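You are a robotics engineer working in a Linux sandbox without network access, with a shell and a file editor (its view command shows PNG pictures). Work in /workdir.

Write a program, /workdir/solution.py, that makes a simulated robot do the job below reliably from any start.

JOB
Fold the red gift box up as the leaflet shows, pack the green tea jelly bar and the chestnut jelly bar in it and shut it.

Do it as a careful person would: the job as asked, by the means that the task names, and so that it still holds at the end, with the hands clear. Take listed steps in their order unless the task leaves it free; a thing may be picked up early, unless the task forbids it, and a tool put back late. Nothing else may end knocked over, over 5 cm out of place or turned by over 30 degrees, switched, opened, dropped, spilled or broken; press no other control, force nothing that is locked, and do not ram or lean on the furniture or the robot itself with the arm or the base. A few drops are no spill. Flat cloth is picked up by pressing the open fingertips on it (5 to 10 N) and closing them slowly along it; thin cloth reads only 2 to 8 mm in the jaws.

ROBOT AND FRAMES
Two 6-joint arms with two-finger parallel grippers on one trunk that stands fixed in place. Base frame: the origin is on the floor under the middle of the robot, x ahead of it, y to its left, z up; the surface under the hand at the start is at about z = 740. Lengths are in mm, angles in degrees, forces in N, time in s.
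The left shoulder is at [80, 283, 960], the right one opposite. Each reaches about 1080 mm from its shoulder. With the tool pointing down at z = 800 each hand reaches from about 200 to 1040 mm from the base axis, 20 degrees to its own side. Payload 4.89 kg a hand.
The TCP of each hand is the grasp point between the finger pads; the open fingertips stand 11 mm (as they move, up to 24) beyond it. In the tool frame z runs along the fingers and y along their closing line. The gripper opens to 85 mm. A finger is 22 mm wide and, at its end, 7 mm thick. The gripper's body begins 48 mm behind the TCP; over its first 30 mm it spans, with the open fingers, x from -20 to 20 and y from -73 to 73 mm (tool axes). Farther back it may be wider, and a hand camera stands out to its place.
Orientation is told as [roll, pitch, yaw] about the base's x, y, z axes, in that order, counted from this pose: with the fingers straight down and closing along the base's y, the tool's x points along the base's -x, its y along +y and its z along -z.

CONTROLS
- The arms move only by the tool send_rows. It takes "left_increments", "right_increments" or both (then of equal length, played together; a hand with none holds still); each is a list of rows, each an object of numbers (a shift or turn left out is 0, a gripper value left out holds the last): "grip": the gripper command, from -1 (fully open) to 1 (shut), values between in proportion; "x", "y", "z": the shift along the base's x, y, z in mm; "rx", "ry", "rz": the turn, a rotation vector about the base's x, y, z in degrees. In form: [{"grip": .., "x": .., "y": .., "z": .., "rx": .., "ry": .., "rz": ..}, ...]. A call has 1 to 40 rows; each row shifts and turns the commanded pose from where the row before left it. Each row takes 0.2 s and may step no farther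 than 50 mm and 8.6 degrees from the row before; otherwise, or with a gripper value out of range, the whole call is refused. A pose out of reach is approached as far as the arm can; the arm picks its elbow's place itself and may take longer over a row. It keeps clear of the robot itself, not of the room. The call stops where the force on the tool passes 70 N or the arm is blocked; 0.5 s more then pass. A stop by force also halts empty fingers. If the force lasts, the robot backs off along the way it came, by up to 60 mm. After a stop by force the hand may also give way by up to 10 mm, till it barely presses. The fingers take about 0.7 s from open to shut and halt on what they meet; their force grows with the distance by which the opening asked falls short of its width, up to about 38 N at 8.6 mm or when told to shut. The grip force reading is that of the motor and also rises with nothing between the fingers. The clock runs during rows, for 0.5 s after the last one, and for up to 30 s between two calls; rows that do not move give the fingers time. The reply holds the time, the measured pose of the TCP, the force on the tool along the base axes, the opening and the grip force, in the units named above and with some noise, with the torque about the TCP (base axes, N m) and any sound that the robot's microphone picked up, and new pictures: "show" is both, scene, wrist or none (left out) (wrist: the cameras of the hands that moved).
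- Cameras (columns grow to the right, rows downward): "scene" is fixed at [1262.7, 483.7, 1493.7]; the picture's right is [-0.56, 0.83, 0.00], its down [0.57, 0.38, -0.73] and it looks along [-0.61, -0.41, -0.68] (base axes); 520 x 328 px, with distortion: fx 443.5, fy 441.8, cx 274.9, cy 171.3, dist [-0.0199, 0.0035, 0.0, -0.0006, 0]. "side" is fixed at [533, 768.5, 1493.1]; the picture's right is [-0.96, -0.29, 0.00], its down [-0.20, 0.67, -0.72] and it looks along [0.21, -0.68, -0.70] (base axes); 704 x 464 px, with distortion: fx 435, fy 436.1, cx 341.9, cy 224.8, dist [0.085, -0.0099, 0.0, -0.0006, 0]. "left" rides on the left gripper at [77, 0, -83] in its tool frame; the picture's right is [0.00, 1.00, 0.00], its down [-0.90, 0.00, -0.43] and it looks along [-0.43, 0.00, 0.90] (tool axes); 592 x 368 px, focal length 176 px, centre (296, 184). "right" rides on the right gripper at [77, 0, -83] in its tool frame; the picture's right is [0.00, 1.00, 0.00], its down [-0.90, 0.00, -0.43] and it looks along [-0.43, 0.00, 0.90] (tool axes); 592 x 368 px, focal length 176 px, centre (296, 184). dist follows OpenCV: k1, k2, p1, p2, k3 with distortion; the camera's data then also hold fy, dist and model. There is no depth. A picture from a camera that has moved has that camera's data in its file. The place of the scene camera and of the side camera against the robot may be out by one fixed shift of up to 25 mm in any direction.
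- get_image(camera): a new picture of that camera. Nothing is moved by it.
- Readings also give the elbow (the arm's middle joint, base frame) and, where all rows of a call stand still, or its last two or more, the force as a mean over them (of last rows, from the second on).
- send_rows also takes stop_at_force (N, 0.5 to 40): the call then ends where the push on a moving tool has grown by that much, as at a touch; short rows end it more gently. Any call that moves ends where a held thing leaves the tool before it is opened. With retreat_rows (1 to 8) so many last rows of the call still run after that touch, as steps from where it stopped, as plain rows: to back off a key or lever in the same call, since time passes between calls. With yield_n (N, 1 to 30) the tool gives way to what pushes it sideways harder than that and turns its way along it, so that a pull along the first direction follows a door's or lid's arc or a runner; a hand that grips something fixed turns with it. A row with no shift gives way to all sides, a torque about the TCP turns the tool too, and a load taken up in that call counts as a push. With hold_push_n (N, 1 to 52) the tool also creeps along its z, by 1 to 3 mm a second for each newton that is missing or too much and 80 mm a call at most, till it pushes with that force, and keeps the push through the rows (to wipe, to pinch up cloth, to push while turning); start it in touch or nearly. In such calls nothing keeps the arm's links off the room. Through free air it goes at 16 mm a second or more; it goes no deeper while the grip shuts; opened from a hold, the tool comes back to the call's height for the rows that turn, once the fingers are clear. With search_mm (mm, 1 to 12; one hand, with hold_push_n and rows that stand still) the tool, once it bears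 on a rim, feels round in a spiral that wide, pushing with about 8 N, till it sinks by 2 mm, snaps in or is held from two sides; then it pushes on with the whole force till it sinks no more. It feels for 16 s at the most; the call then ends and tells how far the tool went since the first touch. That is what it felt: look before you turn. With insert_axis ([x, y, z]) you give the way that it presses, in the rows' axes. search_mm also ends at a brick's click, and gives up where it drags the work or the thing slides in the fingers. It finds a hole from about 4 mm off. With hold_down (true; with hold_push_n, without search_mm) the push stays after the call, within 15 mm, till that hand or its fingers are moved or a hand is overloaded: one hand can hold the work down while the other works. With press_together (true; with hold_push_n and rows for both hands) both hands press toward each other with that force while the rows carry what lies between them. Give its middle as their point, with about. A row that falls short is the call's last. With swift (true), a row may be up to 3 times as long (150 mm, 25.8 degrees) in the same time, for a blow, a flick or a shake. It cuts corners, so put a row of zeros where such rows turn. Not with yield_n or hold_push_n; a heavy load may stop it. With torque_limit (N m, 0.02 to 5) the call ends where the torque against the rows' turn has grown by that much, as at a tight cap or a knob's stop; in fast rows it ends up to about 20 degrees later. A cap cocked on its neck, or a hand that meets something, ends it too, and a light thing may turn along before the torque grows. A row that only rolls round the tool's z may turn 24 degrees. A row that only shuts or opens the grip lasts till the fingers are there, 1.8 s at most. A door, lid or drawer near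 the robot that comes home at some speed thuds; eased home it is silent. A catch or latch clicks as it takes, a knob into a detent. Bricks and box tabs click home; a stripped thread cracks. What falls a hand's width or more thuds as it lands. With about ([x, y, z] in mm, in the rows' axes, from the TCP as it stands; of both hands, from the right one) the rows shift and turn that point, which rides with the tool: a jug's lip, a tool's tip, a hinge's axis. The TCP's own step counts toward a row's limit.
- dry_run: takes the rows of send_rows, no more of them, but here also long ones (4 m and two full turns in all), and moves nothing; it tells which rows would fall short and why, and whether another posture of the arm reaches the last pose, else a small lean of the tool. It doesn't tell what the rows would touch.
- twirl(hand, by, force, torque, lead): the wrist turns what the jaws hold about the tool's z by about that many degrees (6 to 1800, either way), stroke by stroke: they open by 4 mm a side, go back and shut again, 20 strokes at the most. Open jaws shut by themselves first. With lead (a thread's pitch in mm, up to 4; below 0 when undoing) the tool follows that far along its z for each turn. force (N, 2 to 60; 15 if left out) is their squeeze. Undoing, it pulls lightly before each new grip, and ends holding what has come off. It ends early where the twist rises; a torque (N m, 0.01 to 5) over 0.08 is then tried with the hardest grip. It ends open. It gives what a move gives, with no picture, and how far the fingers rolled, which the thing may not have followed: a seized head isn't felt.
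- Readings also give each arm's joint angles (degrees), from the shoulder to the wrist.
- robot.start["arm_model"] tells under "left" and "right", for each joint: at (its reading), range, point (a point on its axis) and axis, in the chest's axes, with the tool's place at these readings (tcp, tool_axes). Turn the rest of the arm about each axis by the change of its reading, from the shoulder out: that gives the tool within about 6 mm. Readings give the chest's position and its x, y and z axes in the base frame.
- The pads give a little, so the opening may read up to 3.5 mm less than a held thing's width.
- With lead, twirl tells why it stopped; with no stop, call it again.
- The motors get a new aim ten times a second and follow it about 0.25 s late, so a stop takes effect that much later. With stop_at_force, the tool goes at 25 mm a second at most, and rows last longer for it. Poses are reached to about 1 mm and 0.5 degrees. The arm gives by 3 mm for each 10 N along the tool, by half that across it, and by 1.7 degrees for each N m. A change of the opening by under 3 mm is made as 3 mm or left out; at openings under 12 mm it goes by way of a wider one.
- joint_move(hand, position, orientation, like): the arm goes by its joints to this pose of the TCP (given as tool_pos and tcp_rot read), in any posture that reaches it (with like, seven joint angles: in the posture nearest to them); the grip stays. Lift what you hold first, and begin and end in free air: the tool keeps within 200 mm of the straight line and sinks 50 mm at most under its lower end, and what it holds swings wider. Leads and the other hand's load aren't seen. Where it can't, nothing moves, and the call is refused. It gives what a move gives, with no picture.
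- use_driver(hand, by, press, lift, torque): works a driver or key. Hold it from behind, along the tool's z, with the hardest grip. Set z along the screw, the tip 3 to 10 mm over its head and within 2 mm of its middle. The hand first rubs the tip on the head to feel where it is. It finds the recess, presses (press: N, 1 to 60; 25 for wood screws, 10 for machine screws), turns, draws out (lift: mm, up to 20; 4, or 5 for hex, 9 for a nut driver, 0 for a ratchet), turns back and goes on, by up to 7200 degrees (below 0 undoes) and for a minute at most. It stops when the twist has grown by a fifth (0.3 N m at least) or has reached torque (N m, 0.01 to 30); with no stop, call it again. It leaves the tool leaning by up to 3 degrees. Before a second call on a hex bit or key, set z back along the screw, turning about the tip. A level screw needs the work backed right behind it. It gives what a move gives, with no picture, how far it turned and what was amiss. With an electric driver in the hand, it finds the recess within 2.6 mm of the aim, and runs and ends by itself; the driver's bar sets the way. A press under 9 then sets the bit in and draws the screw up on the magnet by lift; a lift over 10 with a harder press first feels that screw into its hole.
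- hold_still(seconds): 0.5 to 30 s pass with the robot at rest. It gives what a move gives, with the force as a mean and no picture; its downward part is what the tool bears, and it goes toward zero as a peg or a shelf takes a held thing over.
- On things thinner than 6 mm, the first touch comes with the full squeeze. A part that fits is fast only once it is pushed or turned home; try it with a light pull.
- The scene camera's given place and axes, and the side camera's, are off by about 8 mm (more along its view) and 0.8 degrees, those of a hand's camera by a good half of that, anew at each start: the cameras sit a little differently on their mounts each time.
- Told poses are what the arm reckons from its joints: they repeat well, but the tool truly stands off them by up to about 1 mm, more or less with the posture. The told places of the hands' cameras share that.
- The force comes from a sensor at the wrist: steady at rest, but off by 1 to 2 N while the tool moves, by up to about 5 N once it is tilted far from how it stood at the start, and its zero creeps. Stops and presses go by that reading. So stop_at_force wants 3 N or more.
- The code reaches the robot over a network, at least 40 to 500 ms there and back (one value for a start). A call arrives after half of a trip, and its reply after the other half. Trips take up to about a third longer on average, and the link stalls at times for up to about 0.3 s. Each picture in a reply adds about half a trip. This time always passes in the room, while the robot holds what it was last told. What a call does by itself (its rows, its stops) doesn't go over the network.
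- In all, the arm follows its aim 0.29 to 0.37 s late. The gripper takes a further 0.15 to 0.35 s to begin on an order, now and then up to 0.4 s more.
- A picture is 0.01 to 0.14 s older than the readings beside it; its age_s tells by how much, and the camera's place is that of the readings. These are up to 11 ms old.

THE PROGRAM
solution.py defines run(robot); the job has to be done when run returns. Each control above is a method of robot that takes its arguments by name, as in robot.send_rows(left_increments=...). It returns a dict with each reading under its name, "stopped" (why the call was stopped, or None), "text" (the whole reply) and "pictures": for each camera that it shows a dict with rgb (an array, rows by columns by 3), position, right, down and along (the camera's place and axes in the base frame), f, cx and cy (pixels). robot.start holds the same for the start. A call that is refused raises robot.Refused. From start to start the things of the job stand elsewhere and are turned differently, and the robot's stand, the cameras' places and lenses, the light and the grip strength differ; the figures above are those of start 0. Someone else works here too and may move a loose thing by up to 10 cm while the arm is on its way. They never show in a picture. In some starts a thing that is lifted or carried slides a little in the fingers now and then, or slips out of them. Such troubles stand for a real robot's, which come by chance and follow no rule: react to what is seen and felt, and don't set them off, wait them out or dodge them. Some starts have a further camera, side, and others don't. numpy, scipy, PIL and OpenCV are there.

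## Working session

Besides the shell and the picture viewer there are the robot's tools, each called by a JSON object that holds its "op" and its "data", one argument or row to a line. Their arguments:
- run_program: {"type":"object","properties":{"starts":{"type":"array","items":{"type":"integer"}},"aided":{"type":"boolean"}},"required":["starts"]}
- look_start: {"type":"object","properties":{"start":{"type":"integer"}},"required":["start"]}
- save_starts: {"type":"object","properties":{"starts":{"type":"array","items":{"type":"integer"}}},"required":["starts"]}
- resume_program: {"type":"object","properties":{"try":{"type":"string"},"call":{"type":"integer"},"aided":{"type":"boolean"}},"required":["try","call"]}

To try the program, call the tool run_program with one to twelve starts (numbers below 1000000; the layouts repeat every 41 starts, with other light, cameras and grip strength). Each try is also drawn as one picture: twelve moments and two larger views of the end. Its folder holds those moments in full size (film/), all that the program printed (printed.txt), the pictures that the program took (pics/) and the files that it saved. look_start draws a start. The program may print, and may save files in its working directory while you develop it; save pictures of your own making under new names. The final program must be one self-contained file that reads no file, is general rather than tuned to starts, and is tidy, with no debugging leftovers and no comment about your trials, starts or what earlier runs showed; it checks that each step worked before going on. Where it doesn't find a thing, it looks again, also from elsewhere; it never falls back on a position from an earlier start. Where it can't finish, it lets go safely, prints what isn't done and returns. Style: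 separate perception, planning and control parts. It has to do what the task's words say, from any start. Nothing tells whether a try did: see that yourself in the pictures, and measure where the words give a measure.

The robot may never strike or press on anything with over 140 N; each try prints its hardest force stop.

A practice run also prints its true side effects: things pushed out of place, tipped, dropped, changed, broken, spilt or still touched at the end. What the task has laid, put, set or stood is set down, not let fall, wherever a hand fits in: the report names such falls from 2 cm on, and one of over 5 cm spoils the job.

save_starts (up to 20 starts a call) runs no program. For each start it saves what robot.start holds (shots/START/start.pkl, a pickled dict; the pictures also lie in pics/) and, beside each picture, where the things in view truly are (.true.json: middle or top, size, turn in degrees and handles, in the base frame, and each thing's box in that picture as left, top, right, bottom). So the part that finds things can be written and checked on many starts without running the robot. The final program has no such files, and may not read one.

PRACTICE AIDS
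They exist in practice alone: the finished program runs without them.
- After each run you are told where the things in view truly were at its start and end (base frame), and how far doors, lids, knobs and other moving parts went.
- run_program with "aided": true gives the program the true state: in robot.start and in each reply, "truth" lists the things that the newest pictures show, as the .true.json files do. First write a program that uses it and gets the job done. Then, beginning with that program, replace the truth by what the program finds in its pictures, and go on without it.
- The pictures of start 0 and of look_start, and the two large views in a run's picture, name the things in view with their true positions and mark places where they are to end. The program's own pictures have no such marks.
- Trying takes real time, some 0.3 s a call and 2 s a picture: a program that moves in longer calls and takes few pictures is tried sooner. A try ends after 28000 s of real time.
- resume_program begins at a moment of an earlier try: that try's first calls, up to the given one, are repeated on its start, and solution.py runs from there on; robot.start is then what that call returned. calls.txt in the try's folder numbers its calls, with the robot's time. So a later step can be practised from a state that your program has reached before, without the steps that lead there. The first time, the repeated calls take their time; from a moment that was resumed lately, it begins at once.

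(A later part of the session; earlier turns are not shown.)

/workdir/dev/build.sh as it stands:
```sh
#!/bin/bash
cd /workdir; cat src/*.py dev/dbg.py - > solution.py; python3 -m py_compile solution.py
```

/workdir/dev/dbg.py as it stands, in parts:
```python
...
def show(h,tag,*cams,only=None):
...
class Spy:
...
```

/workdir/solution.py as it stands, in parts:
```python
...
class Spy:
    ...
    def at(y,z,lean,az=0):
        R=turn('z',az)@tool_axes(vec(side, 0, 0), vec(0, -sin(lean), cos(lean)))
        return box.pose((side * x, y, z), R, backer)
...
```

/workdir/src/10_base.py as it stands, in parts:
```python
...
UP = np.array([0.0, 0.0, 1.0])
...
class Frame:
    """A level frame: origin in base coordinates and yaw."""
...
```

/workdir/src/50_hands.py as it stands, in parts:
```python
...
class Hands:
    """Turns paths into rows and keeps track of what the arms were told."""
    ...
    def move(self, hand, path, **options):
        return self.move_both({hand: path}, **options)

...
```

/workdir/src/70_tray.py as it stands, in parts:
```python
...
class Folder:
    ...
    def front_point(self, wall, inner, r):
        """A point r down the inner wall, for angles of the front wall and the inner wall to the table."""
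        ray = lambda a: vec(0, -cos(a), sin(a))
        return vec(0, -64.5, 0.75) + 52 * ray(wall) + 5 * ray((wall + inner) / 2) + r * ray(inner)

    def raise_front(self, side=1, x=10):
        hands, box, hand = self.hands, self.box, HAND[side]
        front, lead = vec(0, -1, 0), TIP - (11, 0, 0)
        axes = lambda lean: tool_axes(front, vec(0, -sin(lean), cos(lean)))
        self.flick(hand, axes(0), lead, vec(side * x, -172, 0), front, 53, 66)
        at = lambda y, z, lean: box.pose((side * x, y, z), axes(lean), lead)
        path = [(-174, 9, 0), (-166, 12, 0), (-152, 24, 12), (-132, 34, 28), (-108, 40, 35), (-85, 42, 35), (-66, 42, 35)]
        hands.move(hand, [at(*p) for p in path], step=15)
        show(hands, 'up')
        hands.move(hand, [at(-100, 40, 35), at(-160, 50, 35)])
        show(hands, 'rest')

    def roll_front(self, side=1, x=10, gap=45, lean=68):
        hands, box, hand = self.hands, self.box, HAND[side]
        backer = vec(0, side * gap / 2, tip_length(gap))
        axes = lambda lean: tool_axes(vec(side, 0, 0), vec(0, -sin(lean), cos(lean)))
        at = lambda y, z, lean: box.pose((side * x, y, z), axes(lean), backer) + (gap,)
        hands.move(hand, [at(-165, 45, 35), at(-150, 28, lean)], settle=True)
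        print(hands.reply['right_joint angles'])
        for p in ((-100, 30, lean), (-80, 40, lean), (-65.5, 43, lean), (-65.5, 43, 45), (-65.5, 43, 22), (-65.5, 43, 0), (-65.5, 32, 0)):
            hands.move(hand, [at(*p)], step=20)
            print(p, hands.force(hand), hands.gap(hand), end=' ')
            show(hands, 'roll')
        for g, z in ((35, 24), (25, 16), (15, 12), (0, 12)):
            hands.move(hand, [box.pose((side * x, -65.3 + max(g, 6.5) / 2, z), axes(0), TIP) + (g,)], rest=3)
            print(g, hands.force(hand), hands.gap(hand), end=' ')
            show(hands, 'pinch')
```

{"op": "resume_program", "data": {
  "try": "023_start8",
  "call": 56
}}

```text
start 8: the program ran to its end; ended at 126 s after 3 calls; force stops 0; side effects: gift box is still touched; picture: runs/024_start8/film.png
truly, at the start (base frame, mm): red gift box middle [569.0, -59.0, 741.0], turned -92.0 degrees; green tea jelly bar middle [668.0, 280.0, 751.0], turned -47.0 degrees; red gift box inside top [570.0, -59.0, 742.0], turned -92.0 degrees; chestnut jelly bar middle [671.0, -312.0, 751.0], turned 141.0 degrees; red gift box right back ear middle [655.0, -179.0, 741.0], turned to 0.0 degrees (shut 90.0, open 0.0); red gift box right side middle [565.0, -176.0, 741.0], turned to -0.0 degrees (shut 90.0, open 0.0); red gift box left side middle [572.0, 58.0, 741.0], turned to -0.0 degrees (shut 90.0, open 0.0); red gift box left back ear middle [662.0, 55.0, 741.0], turned to 0.0 degrees (shut 90.0, open 0.0); red gift box right lid wing middle [746.0, -172.0, 741.0], turned to 0.0 degrees (shut 90.0, open 0.0); red gift box left front ear middle [481.0, 60.0, 741.0], turned to -0.0 degrees (shut 90.0, open 0.0); red gift box right front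 ear middle [474.0, -173.0, 741.0], turned to -0.0 degrees (shut 90.0, open 0.0); red gift box left lid wing middle [753.0, 42.0, 741.0], turned to 0.0 degrees (shut 90.0, open 0.0); red gift box back wall middle [659.0, -62.0, 741.0], turned to -0.0 degrees (shut 90.0, open 0.0); red gift box lid middle [746.0, -65.0, 741.0], turned to 0.0 degrees (shut 90.0, open 0.0); red gift box front wall middle [478.0, -57.0, 741.0], turned to -0.0 degrees (shut 90.0, open 0.0); red gift box wall top middle [450.0, -56.0, 741.0], turned to -0.0 degrees (shut 90.0, open 0.0)
truly, at the end (base frame, mm): red gift box middle [571.0, -60.0, 741.0], turned -92.0 degrees; green tea jelly bar middle [668.0, 280.0, 751.0], turned -47.0 degrees; red gift box inside top [572.0, -60.0, 742.0], turned -92.0 degrees; chestnut jelly bar middle [671.0, -312.0, 751.0], turned 141.0 degrees; red gift box inner wall middle [444.0, -55.0, 770.0], turned to 66.6 degrees (shut 90.0, open 0.0); red gift box left side middle [575.0, 38.0, 766.0], turned to 74.2 degrees (shut 90.0, open 0.0); red gift box left back ear middle [643.0, 9.0, 773.0], turned to 76.2 degrees (shut 90.0, open 0.0); red gift box wall top middle [452.0, -55.0, 745.0], turned to 5.5 degrees (shut 90.0, open 0.0); red gift box left front ear middle [504.0, 13.0, 774.0], turned to 75.7 degrees (shut 90.0, open 0.0); red gift box back wall middle [661.0, -64.0, 741.0], turned to 0.2 degrees (shut 90.0, open 0.0); red gift box front wall middle [480.0, -56.0, 743.0], turned to 4.1 degrees (shut 90.0, open 0.0); red gift box right front ear middle [500.0, -128.0, 774.0], turned to 78.5 degrees (shut 90.0, open 0.0); red gift box right back ear middle [637.0, -135.0, 773.0], turned to 75.8 degrees (shut 90.0, open 0.0); red gift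 box right side middle [567.0, -158.0, 766.0], turned to 74.3 degrees (shut 90.0, open 0.0); red gift box lid middle [748.0, -67.0, 741.0], turned to -0.1 degrees (shut 90.0, open 0.0); red gift box left lid wing middle [756.0, 40.0, 741.0], turned to 0.1 degrees (shut 90.0, open 0.0)
truly, parts that move: red gift box right back ear turns from 90 (shut) to 0 (open) degrees: 0 at the start, 0 to 75.8 on the way, 75.8 at the end; red gift box right side turns from 90 (shut) to 0 (open) degrees: -0 at the start, -0 to 74.3 on the way, 74.3 at the end; red gift box left side turns from 90 (shut) to 0 (open) degrees: -0 at the start, -0 to 74.2 on the way, 74.2 at the end; red gift box left back ear turns from 90 (shut) to 0 (open) degrees: 0 at the start, 0 to 76.2 on the way, 76.2 at the end; red gift box right lid wing turns from 90 (shut) to 0 (open) degrees: 0 at the start, 0 to 0 on the way, 0 at the end; red gift box left front ear turns from 90 (shut) to 0 (open) degrees: -0 at the start, -0 to 81.9 on the way, 75.7 at the end; red gift box right front ear turns from 90 (shut) to 0 (open) degrees: -0 at the start, -0 to 81.9 on the way, 78.5 at the end; red gift box left lid wing turns from 90 (shut) to 0 (open) degrees: 0 at the start, 0 to 0.1 on the way, 0.1 at the end
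90.5, -14.3, 767.4]
left_tcp_rot: [0.0, -20.5, -91.9]
left_wrist_force: [-1.2, -0.3, 23.2]
left_still pressing with: 24
left_moment: [0.05, 0.03, 0.08]
left_finger_gap: 24.8
left_grip_force: 1.8
left_joint angles: [21.1, 40.3, 0.0, 100.2, 147.5, 70.6, -69.6]
left_elbow: [314.0, 314.9, 1283.9]
right_tool_pos: [410.0, -63.9, 803.3]
right_tcp_rot: [-57.4, 0.0, 88.1]
right_wrist_force: [-0.7, -1.5, -0.6]
right_moment: [0.11, -0.09, 0.19]
right_finger_gap: 45.6
right_grip_force: 0.0
right_joint angles: [48.0, 46.1, 0.0, 135.2, 226.5, 130.1, -57.4]
right_elbow: [260.1, -188.0, 1255.0]
right hand out of reach, approached as far as the arm can: row 1 (row 1: the arm would meet the robot's body; short by 16.0 mm and 4.0 degrees)
right joints allow a turn about the tool's z of: [230.0, -110.0]
chest position: [-0.3, 0.0, 960.1]
chest axes: [[1.0, 0.0, 0.0005], [0.0, 1.0, 0.0], [-0.0005, 0.0, 1.0]]
0 right hand would fall short: row 1, 2, 3, 4 (row 1: the arm would meet the robot's body; short by 6.0 mm and 10.0 degrees; another posture of the arm reaches the last pose)
30 right hand would fall short: row 1, 2, 3, 4 (row 1: the arm would meet the robot's body; short by 9.0 mm and 32.0 degrees; another posture of the arm reaches the last pose)
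-30 right hand would fall short: row 1, 2, 3 (row 1: the arm would meet the robot's body; short by 9.0 mm and 32.0 degrees; another posture of the arm reaches the last pose)
```

```bash
cd /workdir; sed -n 52,56p runs/020_start8/calls.txt; python3 - <<'E'
s=open('/workdir/src/70_tray.py').read()
s=s.replace("""        path = [(-174, 9, 0), (-166, 12, 0), (-152, 24, 12), (-132, 34, 28), (-108, 40, 35), (-85, 42, 35), (-66, 42, 35)]
        hands.move(hand, [at(*p) for p in path], step=15)
        show(hands, 'up')
        hands.move(hand, [at(-100, 40, 35), at(-160, 50, 35)])
""","""        path = [self.front_point(w, i, 50.5) - 14 * UP for w, i in ((5, 28), (15, 42), (25, 56), (37, 70), (50, 85))]
        path += [self.front_point(w, i, 35) for w, i in ((65, 100), (80, 115), (88, 130))]
        hands.move(hand, [at(y, z, 0) for _, y, z in path])
        show(hands, 'up')
        hands.move(hand, [at(-100, 75, 0), at(-165, 70, 0)])
""")
s=s.replace("gap=45, lean=68","gap=44, lean=50").replace("at(-165, 45, 35), at(-150, 28, lean)","at(-185, 60, 0), at(-170, 20, lean)")
s=s.replace("((-100, 30, lean), (-80, 40, lean), (-65.5, 43, lean), (-65.5, 43, 45), (-65.5, 43, 22), (-65.5, 43, 0), (-65.5, 32, 0))","((-125, 34, lean), (-90, 43, lean), (-65.5, 43, lean), (-65.5, 43, 33), (-65.5, 43, 16), (-65.5, 43, 0), (-65.5, 34, 0))")
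s=s.replace("((35, 24), (25, 16), (15, 12), (0, 12))","((34, 24), (24, 16), (14, 12), (0, 12))")
open('/workdir/src/70_tray.py','w').write(s)
E
dev/build.sh <<'E'
def run(robot):
    h=Hands(Spy(robot)); box=Frame([571,-60,740],-92.2); f=Folder(h,box)
    f.roll_front(); show(h,'end','side','right')
E
```

```text
52 118.2 s get_image
53 119.9 s send_rows
54 120.0 s get_image
55 124.7 s send_rows
56 126.1 s send_rows
```

{"op": "resume_program", "data": {
  "try": "020_start8",
  "call": 54,
  "aided": true
}}

```text
start 8: the program crashed; ended at 143 s after 23 calls; force stops 0; side effects: gift box is still touched; gift box front is still touched; gift box roll is still touched; gift box inner is still touched; picture: runs/025_start8/film.png
truly, at the start (base frame, mm): red gift box middle [569.0, -59.0, 741.0], turned -92.0 degrees; green tea jelly bar middle [668.0, 280.0, 751.0], turned -47.0 degrees; red gift box inside top [570.0, -59.0, 742.0], turned -92.0 degrees; chestnut jelly bar middle [671.0, -312.0, 751.0], turned 141.0 degrees; red gift box right back ear middle [655.0, -179.0, 741.0], turned to 0.0 degrees (shut 90.0, open 0.0); red gift box right side middle [565.0, -176.0, 741.0], turned to -0.0 degrees (shut 90.0, open 0.0); red gift box left side middle [572.0, 58.0, 741.0], turned to -0.0 degrees (shut 90.0, open 0.0); red gift box left back ear middle [662.0, 55.0, 741.0], turned to 0.0 degrees (shut 90.0, open 0.0); red gift box right lid wing middle [746.0, -172.0, 741.0], turned to 0.0 degrees (shut 90.0, open 0.0); red gift box left front ear middle [481.0, 60.0, 741.0], turned to -0.0 degrees (shut 90.0, open 0.0); red gift box right front ear middle [474.0, -173.0, 741.0], turned to -0.0 degrees (shut 90.0, open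 0.0); red gift box left lid wing middle [753.0, 42.0, 741.0], turned to 0.0 degrees (shut 90.0, open 0.0); red gift box back wall middle [659.0, -62.0, 741.0], turned to -0.0 degrees (shut 90.0, open 0.0); red gift box lid middle [746.0, -65.0, 741.0], turned to 0.0 degrees (shut 90.0, open 0.0); red gift box front wall middle [478.0, -57.0, 741.0], turned to -0.0 degrees (shut 90.0, open 0.0); red gift box wall top middle [450.0, -56.0, 741.0], turned to -0.0 degrees (shut 90.0, open 0.0)
truly, at the end (base frame, mm): red gift box middle [572.0, -60.0, 741.0], turned -92.0 degrees; green tea jelly bar middle [668.0, 280.0, 751.0], turned -47.0 degrees; red gift box inside top [573.0, -60.0, 742.0], turned -92.0 degrees; chestnut jelly bar middle [671.0, -312.0, 751.0], turned 141.0 degrees; red gift box wall top middle [516.0, -58.0, 795.0], turned to -9.0 degrees (shut 90.0, open 0.0); red gift box inner wall middle [514.0, -58.0, 822.0], turned to -7.3 degrees (shut 90.0, open 0.0); red gift box front wall middle [512.0, -58.0, 767.0], turned to 100.1 degrees (shut 90.0, open 0.0); red gift box left side middle [575.0, 42.0, 764.0], turned to 64.3 degrees (shut 90.0, open 0.0); red gift box left back ear middle [643.0, 15.0, 776.0], turned to 76.2 degrees (shut 90.0, open 0.0); red gift box right front ear middle [518.0, -136.0, 776.0], turned to 112.4 degrees (shut 90.0, open 0.0); red gift box left front ear middle [524.0, 20.0, 776.0], turned to 112.4 degrees (shut 90.0, open 0.0); red gift box back wall middle [662.0, -63.0, 741.0], turned to 0.1 degrees (shut 90.0, open 0.0); red gift box right side middle [568.0, -162.0, 764.0], turned to 64.3 degrees (shut 90.0, open 0.0); red gift box right back ear middle [638.0, -140.0, 776.0], turned to 75.8 degrees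 (shut 90.0, open 0.0); red gift box lid middle [749.0, -66.0, 741.0], turned to -0.1 degrees (shut 90.0, open 0.0); red gift box left lid wing middle [757.0, 41.0, 741.0], turned to 0.1 degrees (shut 90.0, open 0.0)
truly, parts that move: red gift box right back ear turns from 90 (shut) to 0 (open) degrees: 0 at the start, 0 to 75.8 on the way, 75.8 at the end; red gift box right side turns from 90 (shut) to 0 (open) degrees: -0 at the start, -0 to 74.3 on the way, 64.3 at the end; red gift box left side turns from 90 (shut) to 0 (open) degrees: -0 at the start, -0 to 73.4 on the way, 64.3 at the end; red gift box left back ear turns from 90 (shut) to 0 (open) degrees: 0 at the start, 0 to 76.2 on the way, 76.2 at the end; red gift box right lid wing turns from 90 (shut) to 0 (open) degrees: 0 at the start, 0 to 0 on the way, 0 at the end; red gift box left front ear turns from 90 (shut) to 0 (open) degrees: -0 at the start, -0 to 122.8 on the way, 112.4 at the end; red gift box right front ear turns from 90 (shut) to 0 (open) degrees: -0 at the start, -0 to 123 on the way, 112.4 at the end; red gift box left lid wing turns from 90 (shut) to 0 (open) degrees: 0 at the start, 0 to 0.1 on the way, 0.1 at the end
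[47.3, 41.7, 0.0, 136.9, 216.2, 125.7, -53.3]
(-125, 34, 50) [-1.  -1.6 -0.6] 44.3 roll LF=76 RF=78 LB=76 RB=76 LS=70 RS=72 FW=23 WT=3 IW=26 [571.0, -60.0, 741.0] -92.0 
(-90, 43, 50) [-2.  -1.1 -1.1] 44.7 roll LF=76 RF=78 LB=76 RB=76 LS=70 RS=72 FW=58 WT=5 IW=29 [571.0, -60.0, 741.0] -92.0 
(-65.5, 43, 50) [-3.2 -0.9  4.5] 45.6 roll LF=88 RF=88 LB=76 RB=76 LS=68 RS=70 FW=86 WT=-4 IW=6 [572.0, -60.0, 741.0] -92.0 
(-65.5, 43, 33) [-1.9  0.5 -0.4] 45.6 roll LF=88 RF=88 LB=76 RB=76 LS=68 RS=70 FW=86 IW=21 [572.0, -60.0, 741.0] -92.0 
  ! 10 stopped in row 3 (right hand): the held thing left the tool; the commanded pose is now the measured one
(-65.5, 43, 16) [-1.5 -0.4 -1.1] 44.7 roll LF=90 RF=89 LB=76 RB=76 LS=68 RS=70 FW=88 WT=1 IW=23 [572.0, -60.0, 741.0] -92.0 
(-65.5, 43, 0) [-1.5  0.2 -1.1] 44.7 roll LF=90 RF=90 LB=76 RB=76 LS=68 RS=70 FW=88 WT=1 IW=22 [572.0, -60.0, 741.0] -92.0 
(-65.5, 34, 0) [-1.5 -0.1  2.1] 44.7 roll LF=90 RF=89 LB=76 RB=76 LS=68 RS=70 FW=88 WT=1 IW=22 [572.0, -60.0, 741.0] -92.0 
34 [-1.5 -3.4 21.3] 35.7 pinch LF=90 RF=90 LB=76 RB=76 LS=68 RS=70 FW=89 WT=-2 IW=20 [572.0, -60.0, 741.0] -92.0 
24 [-2.6 -5.4 41.5] 25.6 pinch LF=93 RF=94 LB=76 RB=76 LS=68 RS=70 FW=92 WT=-9 IW=19 [572.0, -60.0, 741.0] -92.0 
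14 [-6.6 -6.7 48.1] 14.1 pinch LF=123 RF=123 LB=76 RB=76 LS=66 RS=66 FW=104 WT=10 IW=-37 [572.0, -60.0, 741.0] -92.0 
Traceback (most recent call last):
  File "solution.py", line 360, in run
    f.roll_front(); show(h,'end','side','right')
    ~~~~~~~~~~~~^^
  File "solution.py", line 309, in roll_front
    hands.move(hand, [box.pose((side * x, -65.3 + max(g, 6.5) / 2, z), axes(0), TIP) + (g,)], rest=3)
    ~~~~~~~~~~^^^^^^^^^^^^^^^^^^^^^^^^^^^^^^^^^^^^^^^^^^^^^^^^^^^^^^^^^^^^^^^^^^^^^^^^^^^^^^^^^^^^^^^
  File "solution.py", line 165, in move
    return self.move_both({hand: path}, **options)
           ~~~~~~~~~~~~~~^^^^^^^^^^^^^^^^^^^^^^^^^
  File "solution.py", line 145, in move_both
    self._follow(hand, options.get("hold_push_n"), options.get("insert_axis"))
    ~~~~~~~~~~~~^^^^^^^^^^^^^^^^^^^^^^^^^^^^^^^^^^^^^^^^^^^^^^^^^^^^^^^^^^^^^^
  File "solution.py", line 162, in _follow
    raise Failed("the %s hand cannot get there" % hand)
<run_path>.Failed: the right hand cannot get there
```

```bash
cd /workdir && ls && ls runs | tail -30 && cat src/10_base.py src/50_hands.py src/70_tray.py dev/dbg.py dev/build.sh
```

```text
__pycache__
dev
pics
runs
shots
solution.py
src
start0
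003_start0
004_start8
005_start8
006_start8
007_start8
008_start8
009_start8
010_start8
011_start8
012_start8
013_start8
014_start8
015_start8
016_start8
017_start8
018_start8
019_start8
020_start8
021_start8
022_start8
023_start8
024_start8
025_start8
import re

import cv2
import numpy as np
from scipy import ndimage, optimize
from scipy.spatial.transform import Rotation

HAND = {-1: "left", 1: "right"}         # by side: the sign of x in the box frame
UP = np.array([0.0, 0.0, 1.0])
DOWN = np.diag([-1.0, 1.0, -1.0])       # tool axes at roll = pitch = yaw = 0


class Failed(Exception):
    """A step did not work and cannot be put right."""


def vec(*values):
    return np.array(values, float)


def sin(degrees):
    return np.sin(np.radians(degrees))


def cos(degrees):
    return np.cos(np.radians(degrees))


def wrap(degrees):
    return (degrees + 180.0) % 360.0 - 180.0


def turn(axis, degrees):
    """Rotation matrix about 'x', 'y' or 'z'."""
    return Rotation.from_euler(axis, degrees, degrees=True).as_matrix()


class Frame:
    """A level frame: origin in base coordinates and yaw."""

    def __init__(self, origin, yaw):
        self.origin, self.yaw = np.array(origin, float), float(yaw)
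        self.axes = turn("z", yaw)

    def to_base(self, points):
        return np.asarray(points, float) @ self.axes.T + self.origin

    def from_base(self, points):
        return (np.asarray(points, float) - self.origin) @ self.axes

    def pose(self, point, axes, tool_point):
        """The TCP pose that puts tool_point at point; point and axes in this frame."""
        axes = self.axes @ axes
        return self.to_base(point) - axes @ np.asarray(tool_point, float), axes


def tip_length(gap):
    """How far the fingertips stand beyond the TCP at an opening."""
    return np.sqrt(57.5 ** 2 - (gap / 2 - 5.7) ** 2) - 33.2


def grip_for(gap):
    return float(np.clip(1 - gap / 42.5, -1, 1))


def grip_for(gap):
    return float(np.clip(1 - gap / 42.5, -1, 1))


def between(start, path, step, turn_step):
    """Fills a path of (position, axes[, opening]) with poses one row apart."""
    (here, axes), poses = start, []
    for there, new_axes, *gap in path:
        twist = Rotation.from_matrix(new_axes @ axes.T).as_rotvec(degrees=True)
        count = int(max(1, np.ceil(np.linalg.norm(there - here) / step - 1e-6),
                        np.ceil(np.linalg.norm(twist) / turn_step - 1e-6)))
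        for part in np.arange(1, count + 1) / count:
            turned = Rotation.from_rotvec(part * twist, degrees=True).as_matrix() @ axes
            poses.append((here + part * (there - here), turned, *gap))
        here, axes = there, new_axes
    return poses


def rows_along(start, poses):
    (here, axes), rows = start, []
    for there, new_axes, *gap in poses:
        twist = Rotation.from_matrix(new_axes @ axes.T).as_rotvec(degrees=True)
        rows.append(dict(zip(("x", "y", "z", "rx", "ry", "rz"), map(float, (*(there - here), *twist)))))
        if gap:
            rows[-1]["grip"] = grip_for(gap[0])
        here, axes = there, new_axes
    return rows


class Hands:
    """Turns paths into rows and keeps track of what the arms were told."""

    def __init__(self, robot):
        self.robot, self.reply = robot, robot.start
        self.aim = {hand: self.pose(hand) for hand in HAND.values()}

    def pose(self, hand):
        tilt = Rotation.from_euler("xyz", self.reply[hand + "_tcp_rot"], degrees=True)
        return vec(*self.reply[hand + "_tool_pos"]), tilt.as_matrix() @ DOWN

    def point(self, hand, tool_point):
        position, axes = self.pose(hand)
        return position + axes @ tool_point

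    def force(self, hand):
        return vec(*self.reply[hand + "_wrist_force"])

    def gap(self, hand):
        return self.reply[hand + "_finger_gap"]

    def move_both(self, paths, step=45.0, turn_step=8.4, rest=0, settle=False, **options):
        """Plays a path for each hand named; tells whether a touch ended it.

        With settle the path ends in free air, and the next one starts from the pose measured there.
        """
        rest = max(rest, 2 * settle)
        left = {hand: between(self.aim[hand], path, step, turn_step) for hand, path in paths.items()}
        restarts = 3
        while True:
            count = min(40, max(map(len, left.values())) + rest)
            rows = {hand + "_increments": (rows_along(self.aim[hand], poses) + [{"x": 0.0}] * 40)[:count]
                    for hand, poses in left.items()}
            self.reply = self.robot.send_rows(**rows, **options)
            stopped = self.reply["stopped"] or ""
            if "left the tool" in stopped and restarts:
                restarts -= 1
                done = int(re.search(r"row (\d+)", stopped).group(1))
                self.aim.update({hand: self.pose(hand) for hand in paths})
                left = {hand: between(self.aim[hand], poses[min(done, len(poses)) - 1:], step, turn_step)
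                        for hand, poses in left.items()}
                continue
            if stopped:
                self.aim.update({hand: self.pose(hand) for hand in paths})
                if "stop_at_force" in options:
                    return True
                raise Failed("the arm met something: " + stopped)
            for hand, poses in left.items():
                if poses:
                    self.aim[hand] = poses[:count][-1][:2]
                self._follow(hand, options.get("hold_push_n"), options.get("insert_axis"))
            left = {hand: poses[count:] for hand, poses in left.items()}
            if not any(left.values()):
                break
        if settle:
            self.aim.update({hand: self.pose(hand) for hand in paths})
        return False

    def _follow(self, hand, push, way):
        """Corrects the aim where the robot crept on by itself or fell short."""
        (aim, axes), there = self.aim[hand], self.pose(hand)[0]
        if push:
            way = vec(*way)
            give = (0.15 + 0.15 * (way @ axes[:, 2]) ** 2) * max(0.0, -self.force(hand) @ way)
            self.aim[hand] = (aim + way * ((there - aim) @ way + give), axes)
        elif np.linalg.norm(there - aim) > 20:
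            self.aim[hand] = self.pose(hand)
            raise Failed("the %s hand cannot get there" % hand)

    def move(self, hand, path, **options):
        return self.move_both({hand: path}, **options)

    def shift(self, hand, by, **options):
        here, axes = self.aim[hand]
        return self.move(hand, [(here + by, axes)], **options)

    def touch(self, hand, by, force=3.0):
        """Moves slowly till the hand meets something; tells whether it did."""
        axes = self.aim[hand][1]
        met = self.shift(hand, by, step=2.0, stop_at_force=force)
        self.aim[hand] = (self.aim[hand][0], axes)
        return met

    def push(self, hand, way, newtons, path=(), rest=0, **options):
        """Keeps up a push along `way` while the hand follows the path."""
        self.move(hand, path, rest=rest, hold_push_n=newtons, insert_axis=[float(v) for v in way], **options)
        return -self.force(hand) @ way

    def press(self, hand, newtons):
        """Presses straight down and keeps pressing while the other hand works."""
        return self.push(hand, -UP, newtons, rest=5, hold_down=True)


TIP = vec(0, 0, tip_length(0))          # middle of the shut fingertips, tool frame


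def tool_axes(camera, up=UP):
    """Tool axes with the fingers against `up` and the camera toward `camera`."""
    z = -np.asarray(up, float) / np.linalg.norm(up)
    x = camera - z * (camera @ z)
    x = x / np.linalg.norm(x)
    return np.stack([x, np.cross(z, x), z], 1)


def outward(side, lean=0.0):
    """Tool axes, box frame: fingers down, camera and lean toward one side of the box."""
    return tool_axes(vec(side, 0, 0), vec(side * sin(lean), 0, cos(lean)))


class Folder:
    def __init__(self, hands, box):
        self.hands, self.box = hands, box

    def hold(self, side, x, y, lean=20, gap=24, newtons=24):
        hand, axes, tip = HAND[side], outward(side, lean), vec(0, 0, tip_length(gap))
        self.hands.move(hand, [self.box.pose((x, y, z), axes, tip) + (gap,) for z in (110, 12)])
        if not self.hands.touch(hand, vec(0, 0, -16), 4):
            raise Failed("no touch")
        self.hands.press(hand, newtons)

    def let_go(self, side, x=230, y=0):
        hand = HAND[side]
        here, axes = self.hands.aim[hand]
        self.hands.move(hand, [(here + (0, 0, 115), axes),
                               self.box.pose((side * x, y, 130), outward(side), TIP) + (0,)], settle=True)

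    def flick(self, hand, axes, lead, edge, out, depth, top=40):
        hands, box = self.hands, self.box
        at = lambda p: box.pose(p, axes, lead)
        where = lambda: box.from_base(hands.point(hand, lead))
        arc = lambda a: depth * ((cos(a) - 1) * out + sin(a) * UP)
        hands.move(hand, [at(edge + 5 * out + z * UP) + (0,) for z in (100, 7)], settle=True)
        hands.move(hand, [at(edge + 5 * out - 4 * UP)], step=2.0, stop_at_force=3)
        table = where()[2]
        met = edge + table * UP
        hands.move(hand, [at(met + 5 * out - 2 * UP)])
        for _ in range(4):
            hands.move(hand, [at(met - 3 * out - 2 * UP)], step=3, rest=1)
            force = hands.force(hand) @ box.axes @ out
            print('flick', table.round(1), where() - edge, force.round(1))
            if force > 7:
                break
            met = met - 2.5 * out
        met = met + out * ((where() - met) @ out + 0.6)
        hands.move(hand, [at(met - 3 * out + arc(a)) for a in (0, 3, 9, *np.linspace(16, top, int(top / 8) - 1))])
        print('   top', hands.force(hand), where() - met - arc(top))
        show(hands, 'top')
        hands.move(hand, [at(met + 8 * out + arc(top)[2] * UP), at(met + 8 * out + 6 * UP)], settle=True)
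        return met

    def raise_panel(self, side, edge, out, depth, peak, camera=None, top=40):
        hand = HAND[side]
        camera = out if camera is None else camera
        axes, lead = tool_axes(camera), TIP - vec(11, 0, 0) * (camera @ out)
        met = self.flick(hand, axes, lead, edge, out, depth, top)
        arc = lambda a, r: (r * cos(a) - depth) * out + r * sin(a) * UP
        path = [met + 4 * out + UP, met - 1.8 * out + UP]
        path += [met + arc(a, depth - 2.0) - 6 * UP for a in (12, 17, 23, 30, 37, 45)]
        path += [met + arc(60, depth - 8) - 3 * UP, met + arc(75, depth - 11)]
        path += [met + arc(a, depth - 8) + UP for a in np.arange(90, peak, 15)] + [met + arc(peak, depth - 7) + UP] * 2
        self.hands.move(hand, [self.box.pose(p, axes, lead) for p in path])
        print('peak', self.hands.force(hand))
        show(self.hands, 'peak')
        path = [met + arc(a, depth - 7) + 2 * UP for a in np.arange(peak - 20, 80, -20)] + [met + arc(80, depth - 7) + 20 * UP + 20 * out]
        self.hands.move(hand, [self.box.pose(p, axes, lead) for p in path])

    def fold_side(self, side, peak=152):
        self.raise_panel(side, vec(side * 143, 0, 0), vec(side, 0, 0), 52, peak)

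    def fold_ear(self, side, end, peak=150, stand=80):
        """end: -1 front, 1 back."""
        up, inward = vec(side * cos(stand), 0, sin(stand)), vec(-side * sin(stand), 0, cos(stand))
        hinge = vec(side * 91, end * 62.25, 0.75)

        def fork(angle, height, gap):
            along = vec(0, end * cos(angle), 0) + inward * sin(angle)
            return self.box.pose(hinge + height * up + 42 * along, tool_axes(-along, up), TIP) + (gap,)
        hand = HAND[side]
        self.hands.move(hand, [fork(0, 85, 36), fork(0, 28, 36), fork(0, 28, 5), fork(0, 28, 5)])
        self.hands.move(hand, [fork(a, 28, 5) for a in list(np.arange(8, peak, 8)) + [peak] * 2])
        print('ear', self.hands.force(hand), self.hands.gap(hand))
        show(self.hands, 'peak')
        self.hands.move(hand, [fork(a, 28, 5) for a in np.arange(peak - 8, 84, -8)] + [fork(85, 28, 20), fork(85, 85, 20)])

    def front_point(self, wall, inner, r):
        """A point r down the inner wall, for angles of the front wall and the inner wall to the table."""
        ray = lambda a: vec(0, -cos(a), sin(a))
        return vec(0, -64.5, 0.75) + 52 * ray(wall) + 5 * ray((wall + inner) / 2) + r * ray(inner)

    def raise_front(self, side=1, x=10):
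        hands, box, hand = self.hands, self.box, HAND[side]
        front, lead = vec(0, -1, 0), TIP - (11, 0, 0)
        axes = lambda lean: tool_axes(front, vec(0, -sin(lean), cos(lean)))
        self.flick(hand, axes(0), lead, vec(side * x, -172, 0), front, 53, 66)
        at = lambda y, z, lean: box.pose((side * x, y, z), axes(lean), lead)
        path = [self.front_point(w, i, 50.5) - 14 * UP for w, i in ((5, 28), (15, 42), (25, 56), (37, 70), (50, 85))]
        path += [self.front_point(w, i, 35) for w, i in ((65, 100), (80, 115), (88, 130))]
        hands.move(hand, [at(y, z, 0) for _, y, z in path])
        show(hands, 'up')
        hands.move(hand, [at(-100, 75, 0), at(-165, 70, 0)])
        show(hands, 'rest')

    def roll_front(self, side=1, x=10, gap=44, lean=50):
        hands, box, hand = self.hands, self.box, HAND[side]
        backer = vec(0, side * gap / 2, tip_length(gap))
        axes = lambda lean: tool_axes(vec(side, 0, 0), vec(0, -sin(lean), cos(lean)))
        at = lambda y, z, lean: box.pose((side * x, y, z), axes(lean), backer) + (gap,)
        hands.move(hand, [at(-185, 60, 0), at(-170, 20, lean)], settle=True)
        print(hands.reply['right_joint angles'])
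        for p in ((-125, 34, lean), (-90, 43, lean), (-65.5, 43, lean), (-65.5, 43, 33), (-65.5, 43, 16), (-65.5, 43, 0), (-65.5, 34, 0)):
            hands.move(hand, [at(*p)], step=20)
            print(p, hands.force(hand), hands.gap(hand), end=' ')
            show(hands, 'roll')
        for g, z in ((34, 24), (24, 16), (14, 12), (0, 12)):
            hands.move(hand, [box.pose((side * x, -65.3 + max(g, 6.5) / 2, z), axes(0), TIP) + (g,)], rest=3)
            print(g, hands.force(hand), hands.gap(hand), end=' ')
            show(hands, 'pinch')


# ---- development only
import pickle
np.set_printoptions(suppress=True,precision=1,linewidth=200)
SH={'left front ear':'LF','right front ear':'RF','left back ear':'LB','right back ear':'RB','left side':'LS','right side':'RS','front wall':'FW','wall top':'WT','inner wall':'IW','back wall':'BW','lid':'LID','lid flap':'FL','left lid wing':'LW','right lid wing':'RW'}
TRUTH={}
LOG=open('log.txt','w')
def take(r):
    t=r.get('truth') or []
    if isinstance(t,dict): t=t.get('things',[])
    for x in t: TRUTH[x['name']]=x
    return t
def true_frame():
    b=TRUTH['red gift box']
    yaw=b['yaw']
    return Frame([b['centre'][0],b['centre'][1],740.0],yaw)
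NPIC=[0]
def show(h,tag,*cams,only=None):
    seen={}
    for c in cams or ('side',):
        r=h.robot.get_image(camera=c)
        for x in take(r): seen[x['name']]=x
        NPIC[0]+=1
        pickle.dump((r['pictures'][c],tag,list(seen.values()),{k:h.pose(k)+(h.gap(k),) for k in HAND.values()}),open(f'p{NPIC[0]:02d}_{tag}_{c}.pkl','wb'))
    b=seen.get('red gift box',{})
    ang={SH[n[13:]]:x['now'] for n,x in seen.items() if 'now' in x and n[13:] in SH}
    print(tag,' '.join(f"{k}={ang[k]:.0f}" for k in SH.values() if k in ang and abs(ang[k])>0.9 and (not only or k in only.split())),b.get('centre'),b.get('yaw'),b.get('tilt') or '')
class Spy:
    def __init__(s,robot): s.r=robot; s.start=robot.start; s.Refused=robot.Refused; s.n=0; take(robot.start)
    def __getattr__(s,name):
        f=getattr(s.r,name)
        def call(**kw):
            r=f(**kw); s.n+=1
            if name=='send_rows':
                line=f"{s.n} t={r['clock']}"
                for h in ('left','right'):
                    if h+'_increments' in kw: line+=f" {h[0]}[{len(kw[h+'_increments'])}] {r[h+'_tool_pos']} F{r[h+'_wrist_force']} g{r[h+'_finger_gap']}"
                    else: line+=f" ({h[0]} F{r[h+'_wrist_force']})"
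                extra=[l for l in r['text'].split('\n') if not l.startswith(('left','right','clock','chest'))]
                LOG.write(line+' '+' | '.join(extra)[:260]+'\n'); LOG.flush()
                for l in extra:
                    if 'as much as was asked' not in l and l.strip() and not l.startswith('truth'): print('  !',s.n,l[:200])
            else: LOG.write(f"{s.n} {name} {kw if len(str(kw))<80 else ''}\n")
            return r
        return call
#!/bin/bash
cd /workdir; cat src/*.py dev/dbg.py - > solution.py; python3 -m py_compile solution.py
```

```bash
cd /workdir && tail -60 solution.py && ls runs/025_start8 runs/025_start8/* | head -60 && cat runs/025_start8/printed.txt | tail -40
```

```text
        at = lambda y, z, lean: box.pose((side * x, y, z), axes(lean), backer) + (gap,)
        hands.move(hand, [at(-185, 60, 0), at(-170, 20, lean)], settle=True)
        print(hands.reply['right_joint angles'])
        for p in ((-125, 34, lean), (-90, 43, lean), (-65.5, 43, lean), (-65.5, 43, 33), (-65.5, 43, 16), (-65.5, 43, 0), (-65.5, 34, 0)):
            hands.move(hand, [at(*p)], step=20)
            print(p, hands.force(hand), hands.gap(hand), end=' ')
            show(hands, 'roll')
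        for g, z in ((34, 24), (24, 16), (14, 12), (0, 12)):
            hands.move(hand, [box.pose((side * x, -65.3 + max(g, 6.5) / 2, z), axes(0), TIP) + (g,)], rest=3)
            print(g, hands.force(hand), hands.gap(hand), end=' ')
            show(hands, 'pinch')


# ---- development only
import pickle
np.set_printoptions(suppress=True,precision=1,linewidth=200)
SH={'left front ear':'LF','right front ear':'RF','left back ear':'LB','right back ear':'RB','left side':'LS','right side':'RS','front wall':'FW','wall top':'WT','inner wall':'IW','back wall':'BW','lid':'LID','lid flap':'FL','left lid wing':'LW','right lid wing':'RW'}
TRUTH={}
LOG=open('log.txt','w')
def take(r):
    t=r.get('truth') or []
    if isinstance(t,dict): t=t.get('things',[])
    for x in t: TRUTH[x['name']]=x
    return t
def true_frame():
    b=TRUTH['red gift box']
    yaw=b['yaw']
    return Frame([b['centre'][0],b['centre'][1],740.0],yaw)
NPIC=[0]
def show(h,tag,*cams,only=None):
    seen={}
    for c in cams or ('side',):
        r=h.robot.get_image(camera=c)
        for x in take(r): seen[x['name']]=x
        NPIC[0]+=1
        pickle.dump((r['pictures'][c],tag,list(seen.values()),{k:h.pose(k)+(h.gap(k),) for k in HAND.values()}),open(f'p{NPIC[0]:02d}_{tag}_{c}.pkl','wb'))
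    b=seen.get('red gift box',{})
    ang={SH[n[13:]]:x['now'] for n,x in seen.items() if 'now' in x and n[13:] in SH}
    print(tag,' '.join(f"{k}={ang[k]:.0f}" for k in SH.values() if k in ang and abs(ang[k])>0.9 and (not only or k in only.split())),b.get('centre'),b.get('yaw'),b.get('tilt') or '')
class Spy:
    def __init__(s,robot): s.r=robot; s.start=robot.start; s.Refused=robot.Refused; s.n=0; take(robot.start)
    def __getattr__(s,name):
        f=getattr(s.r,name)
        def call(**kw):
            r=f(**kw); s.n+=1
            if name=='send_rows':
                line=f"{s.n} t={r['clock']}"
                for h in ('left','right'):
                    if h+'_increments' in kw: line+=f" {h[0]}[{len(kw[h+'_increments'])}] {r[h+'_tool_pos']} F{r[h+'_wrist_force']} g{r[h+'_finger_gap']}"
                    else: line+=f" ({h[0]} F{r[h+'_wrist_force']})"
                extra=[l for l in r['text'].split('\n') if not l.startswith(('left','right','clock','chest'))]
                LOG.write(line+' '+' | '.join(extra)[:260]+'\n'); LOG.flush()
                for l in extra:
                    if 'as much as was asked' not in l and l.strip() and not l.startswith('truth'): print('  !',s.n,l[:200])
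            else: LOG.write(f"{s.n} {name} {kw if len(str(kw))<80 else ''}\n")
            return r
        return call
def run(robot):
    h=Hands(Spy(robot)); box=Frame([571,-60,740],-92.2); f=Folder(h,box)
    f.roll_front(); show(h,'end','side','right')
runs/025_start8/calls.txt
runs/025_start8/film.png
runs/025_start8/log.txt
runs/025_start8/p01_roll_side.pkl
runs/025_start8/p02_roll_side.pkl
runs/025_start8/p03_roll_side.pkl
runs/025_start8/p04_roll_side.pkl
runs/025_start8/p05_roll_side.pkl
runs/025_start8/p06_roll_side.pkl
runs/025_start8/p07_roll_side.pkl
runs/025_start8/p08_pinch_side.pkl
runs/025_start8/p09_pinch_side.pkl
runs/025_start8/p10_pinch_side.pkl
runs/025_start8/printed.txt
runs/025_start8/solution.py

runs/025_start8:
calls.txt
film
film.png
log.txt
p01_roll_side.pkl
p02_roll_side.pkl
p03_roll_side.pkl
p04_roll_side.pkl
p05_roll_side.pkl
p06_roll_side.pkl
p07_roll_side.pkl
p08_pinch_side.pkl
p09_pinch_side.pkl
p10_pinch_side.pkl
pics
printed.txt
solution.py

runs/025_start8/film:
00_102s.png
01_108s.png
02_108s.png
03_116s.png
04_116s.png
05_125s.png
06_125s.png
07_132s.png
08_132s.png
09_139s.png
10_139s.png
11_143s.png

runs/025_start8/pics:
074_side.json
074_side.png
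078_side.json
078_side.png
080_side.json
080_side.png
082_side.json
082_side.png
084_side.json
084_side.png
[47.3, 41.7, 0.0, 136.9, 216.2, 125.7, -53.3]
(-125, 34, 50) [-1.  -1.6 -0.6] 44.3 roll LF=76 RF=78 LB=76 RB=76 LS=70 RS=72 FW=23 WT=3 IW=26 [571.0, -60.0, 741.0] -92.0 
(-90, 43, 50) [-2.  -1.1 -1.1] 44.7 roll LF=76 RF=78 LB=76 RB=76 LS=70 RS=72 FW=58 WT=5 IW=29 [571.0, -60.0, 741.0] -92.0 
(-65.5, 43, 50) [-3.2 -0.9  4.5] 45.6 roll LF=88 RF=88 LB=76 RB=76 LS=68 RS=70 FW=86 WT=-4 IW=6 [572.0, -60.0, 741.0] -92.0 
(-65.5, 43, 33) [-1.9  0.5 -0.4] 45.6 roll LF=88 RF=88 LB=76 RB=76 LS=68 RS=70 FW=86 IW=21 [572.0, -60.0, 741.0] -92.0 
  ! 10 stopped in row 3 (right hand): the held thing left the tool; the commanded pose is now the measured one
(-65.5, 43, 16) [-1.5 -0.4 -1.1] 44.7 roll LF=90 RF=89 LB=76 RB=76 LS=68 RS=70 FW=88 WT=1 IW=23 [572.0, -60.0, 741.0] -92.0 
(-65.5, 43, 0) [-1.5  0.2 -1.1] 44.7 roll LF=90 RF=90 LB=76 RB=76 LS=68 RS=70 FW=88 WT=1 IW=22 [572.0, -60.0, 741.0] -92.0 
(-65.5, 34, 0) [-1.5 -0.1  2.1] 44.7 roll LF=90 RF=89 LB=76 RB=76 LS=68 RS=70 FW=88 WT=1 IW=22 [572.0, -60.0, 741.0] -92.0 
34 [-1.5 -3.4 21.3] 35.7 pinch LF=90 RF=90 LB=76 RB=76 LS=68 RS=70 FW=89 WT=-2 IW=20 [572.0, -60.0, 741.0] -92.0 
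24 [-2.6 -5.4 41.5] 25.6 pinch LF=93 RF=94 LB=76 RB=76 LS=68 RS=70 FW=92 WT=-9 IW=19 [572.0, -60.0, 741.0] -92.0 
14 [-6.6 -6.7 48.1] 14.1 pinch LF=123 RF=123 LB=76 RB=76 LS=66 RS=66 FW=104 WT=10 IW=-37 [572.0, -60.0, 741.0] -92.0 
Traceback (most recent call last):
  File "solution.py", line 360, in run
    f.roll_front(); show(h,'end','side','right')
    ~~~~~~~~~~~~^^
  File "solution.py", line 309, in roll_front
    hands.move(hand, [box.pose((side * x, -65.3 + max(g, 6.5) / 2, z), axes(0), TIP) + (g,)], rest=3)
    ~~~~~~~~~~^^^^^^^^^^^^^^^^^^^^^^^^^^^^^^^^^^^^^^^^^^^^^^^^^^^^^^^^^^^^^^^^^^^^^^^^^^^^^^^^^^^^^^^
  File "solution.py", line 165, in move
    return self.move_both({hand: path}, **options)
           ~~~~~~~~~~~~~~^^^^^^^^^^^^^^^^^^^^^^^^^
  File "solution.py", line 145, in move_both
    self._follow(hand, options.get("hold_push_n"), options.get("insert_axis"))
    ~~~~~~~~~~~~^^^^^^^^^^^^^^^^^^^^^^^^^^^^^^^^^^^^^^^^^^^^^^^^^^^^^^^^^^^^^^
  File "solution.py", line 162, in _follow
    raise Failed("the %s hand cannot get there" % hand)
<run_path>.Failed: the right hand cannot get there
```

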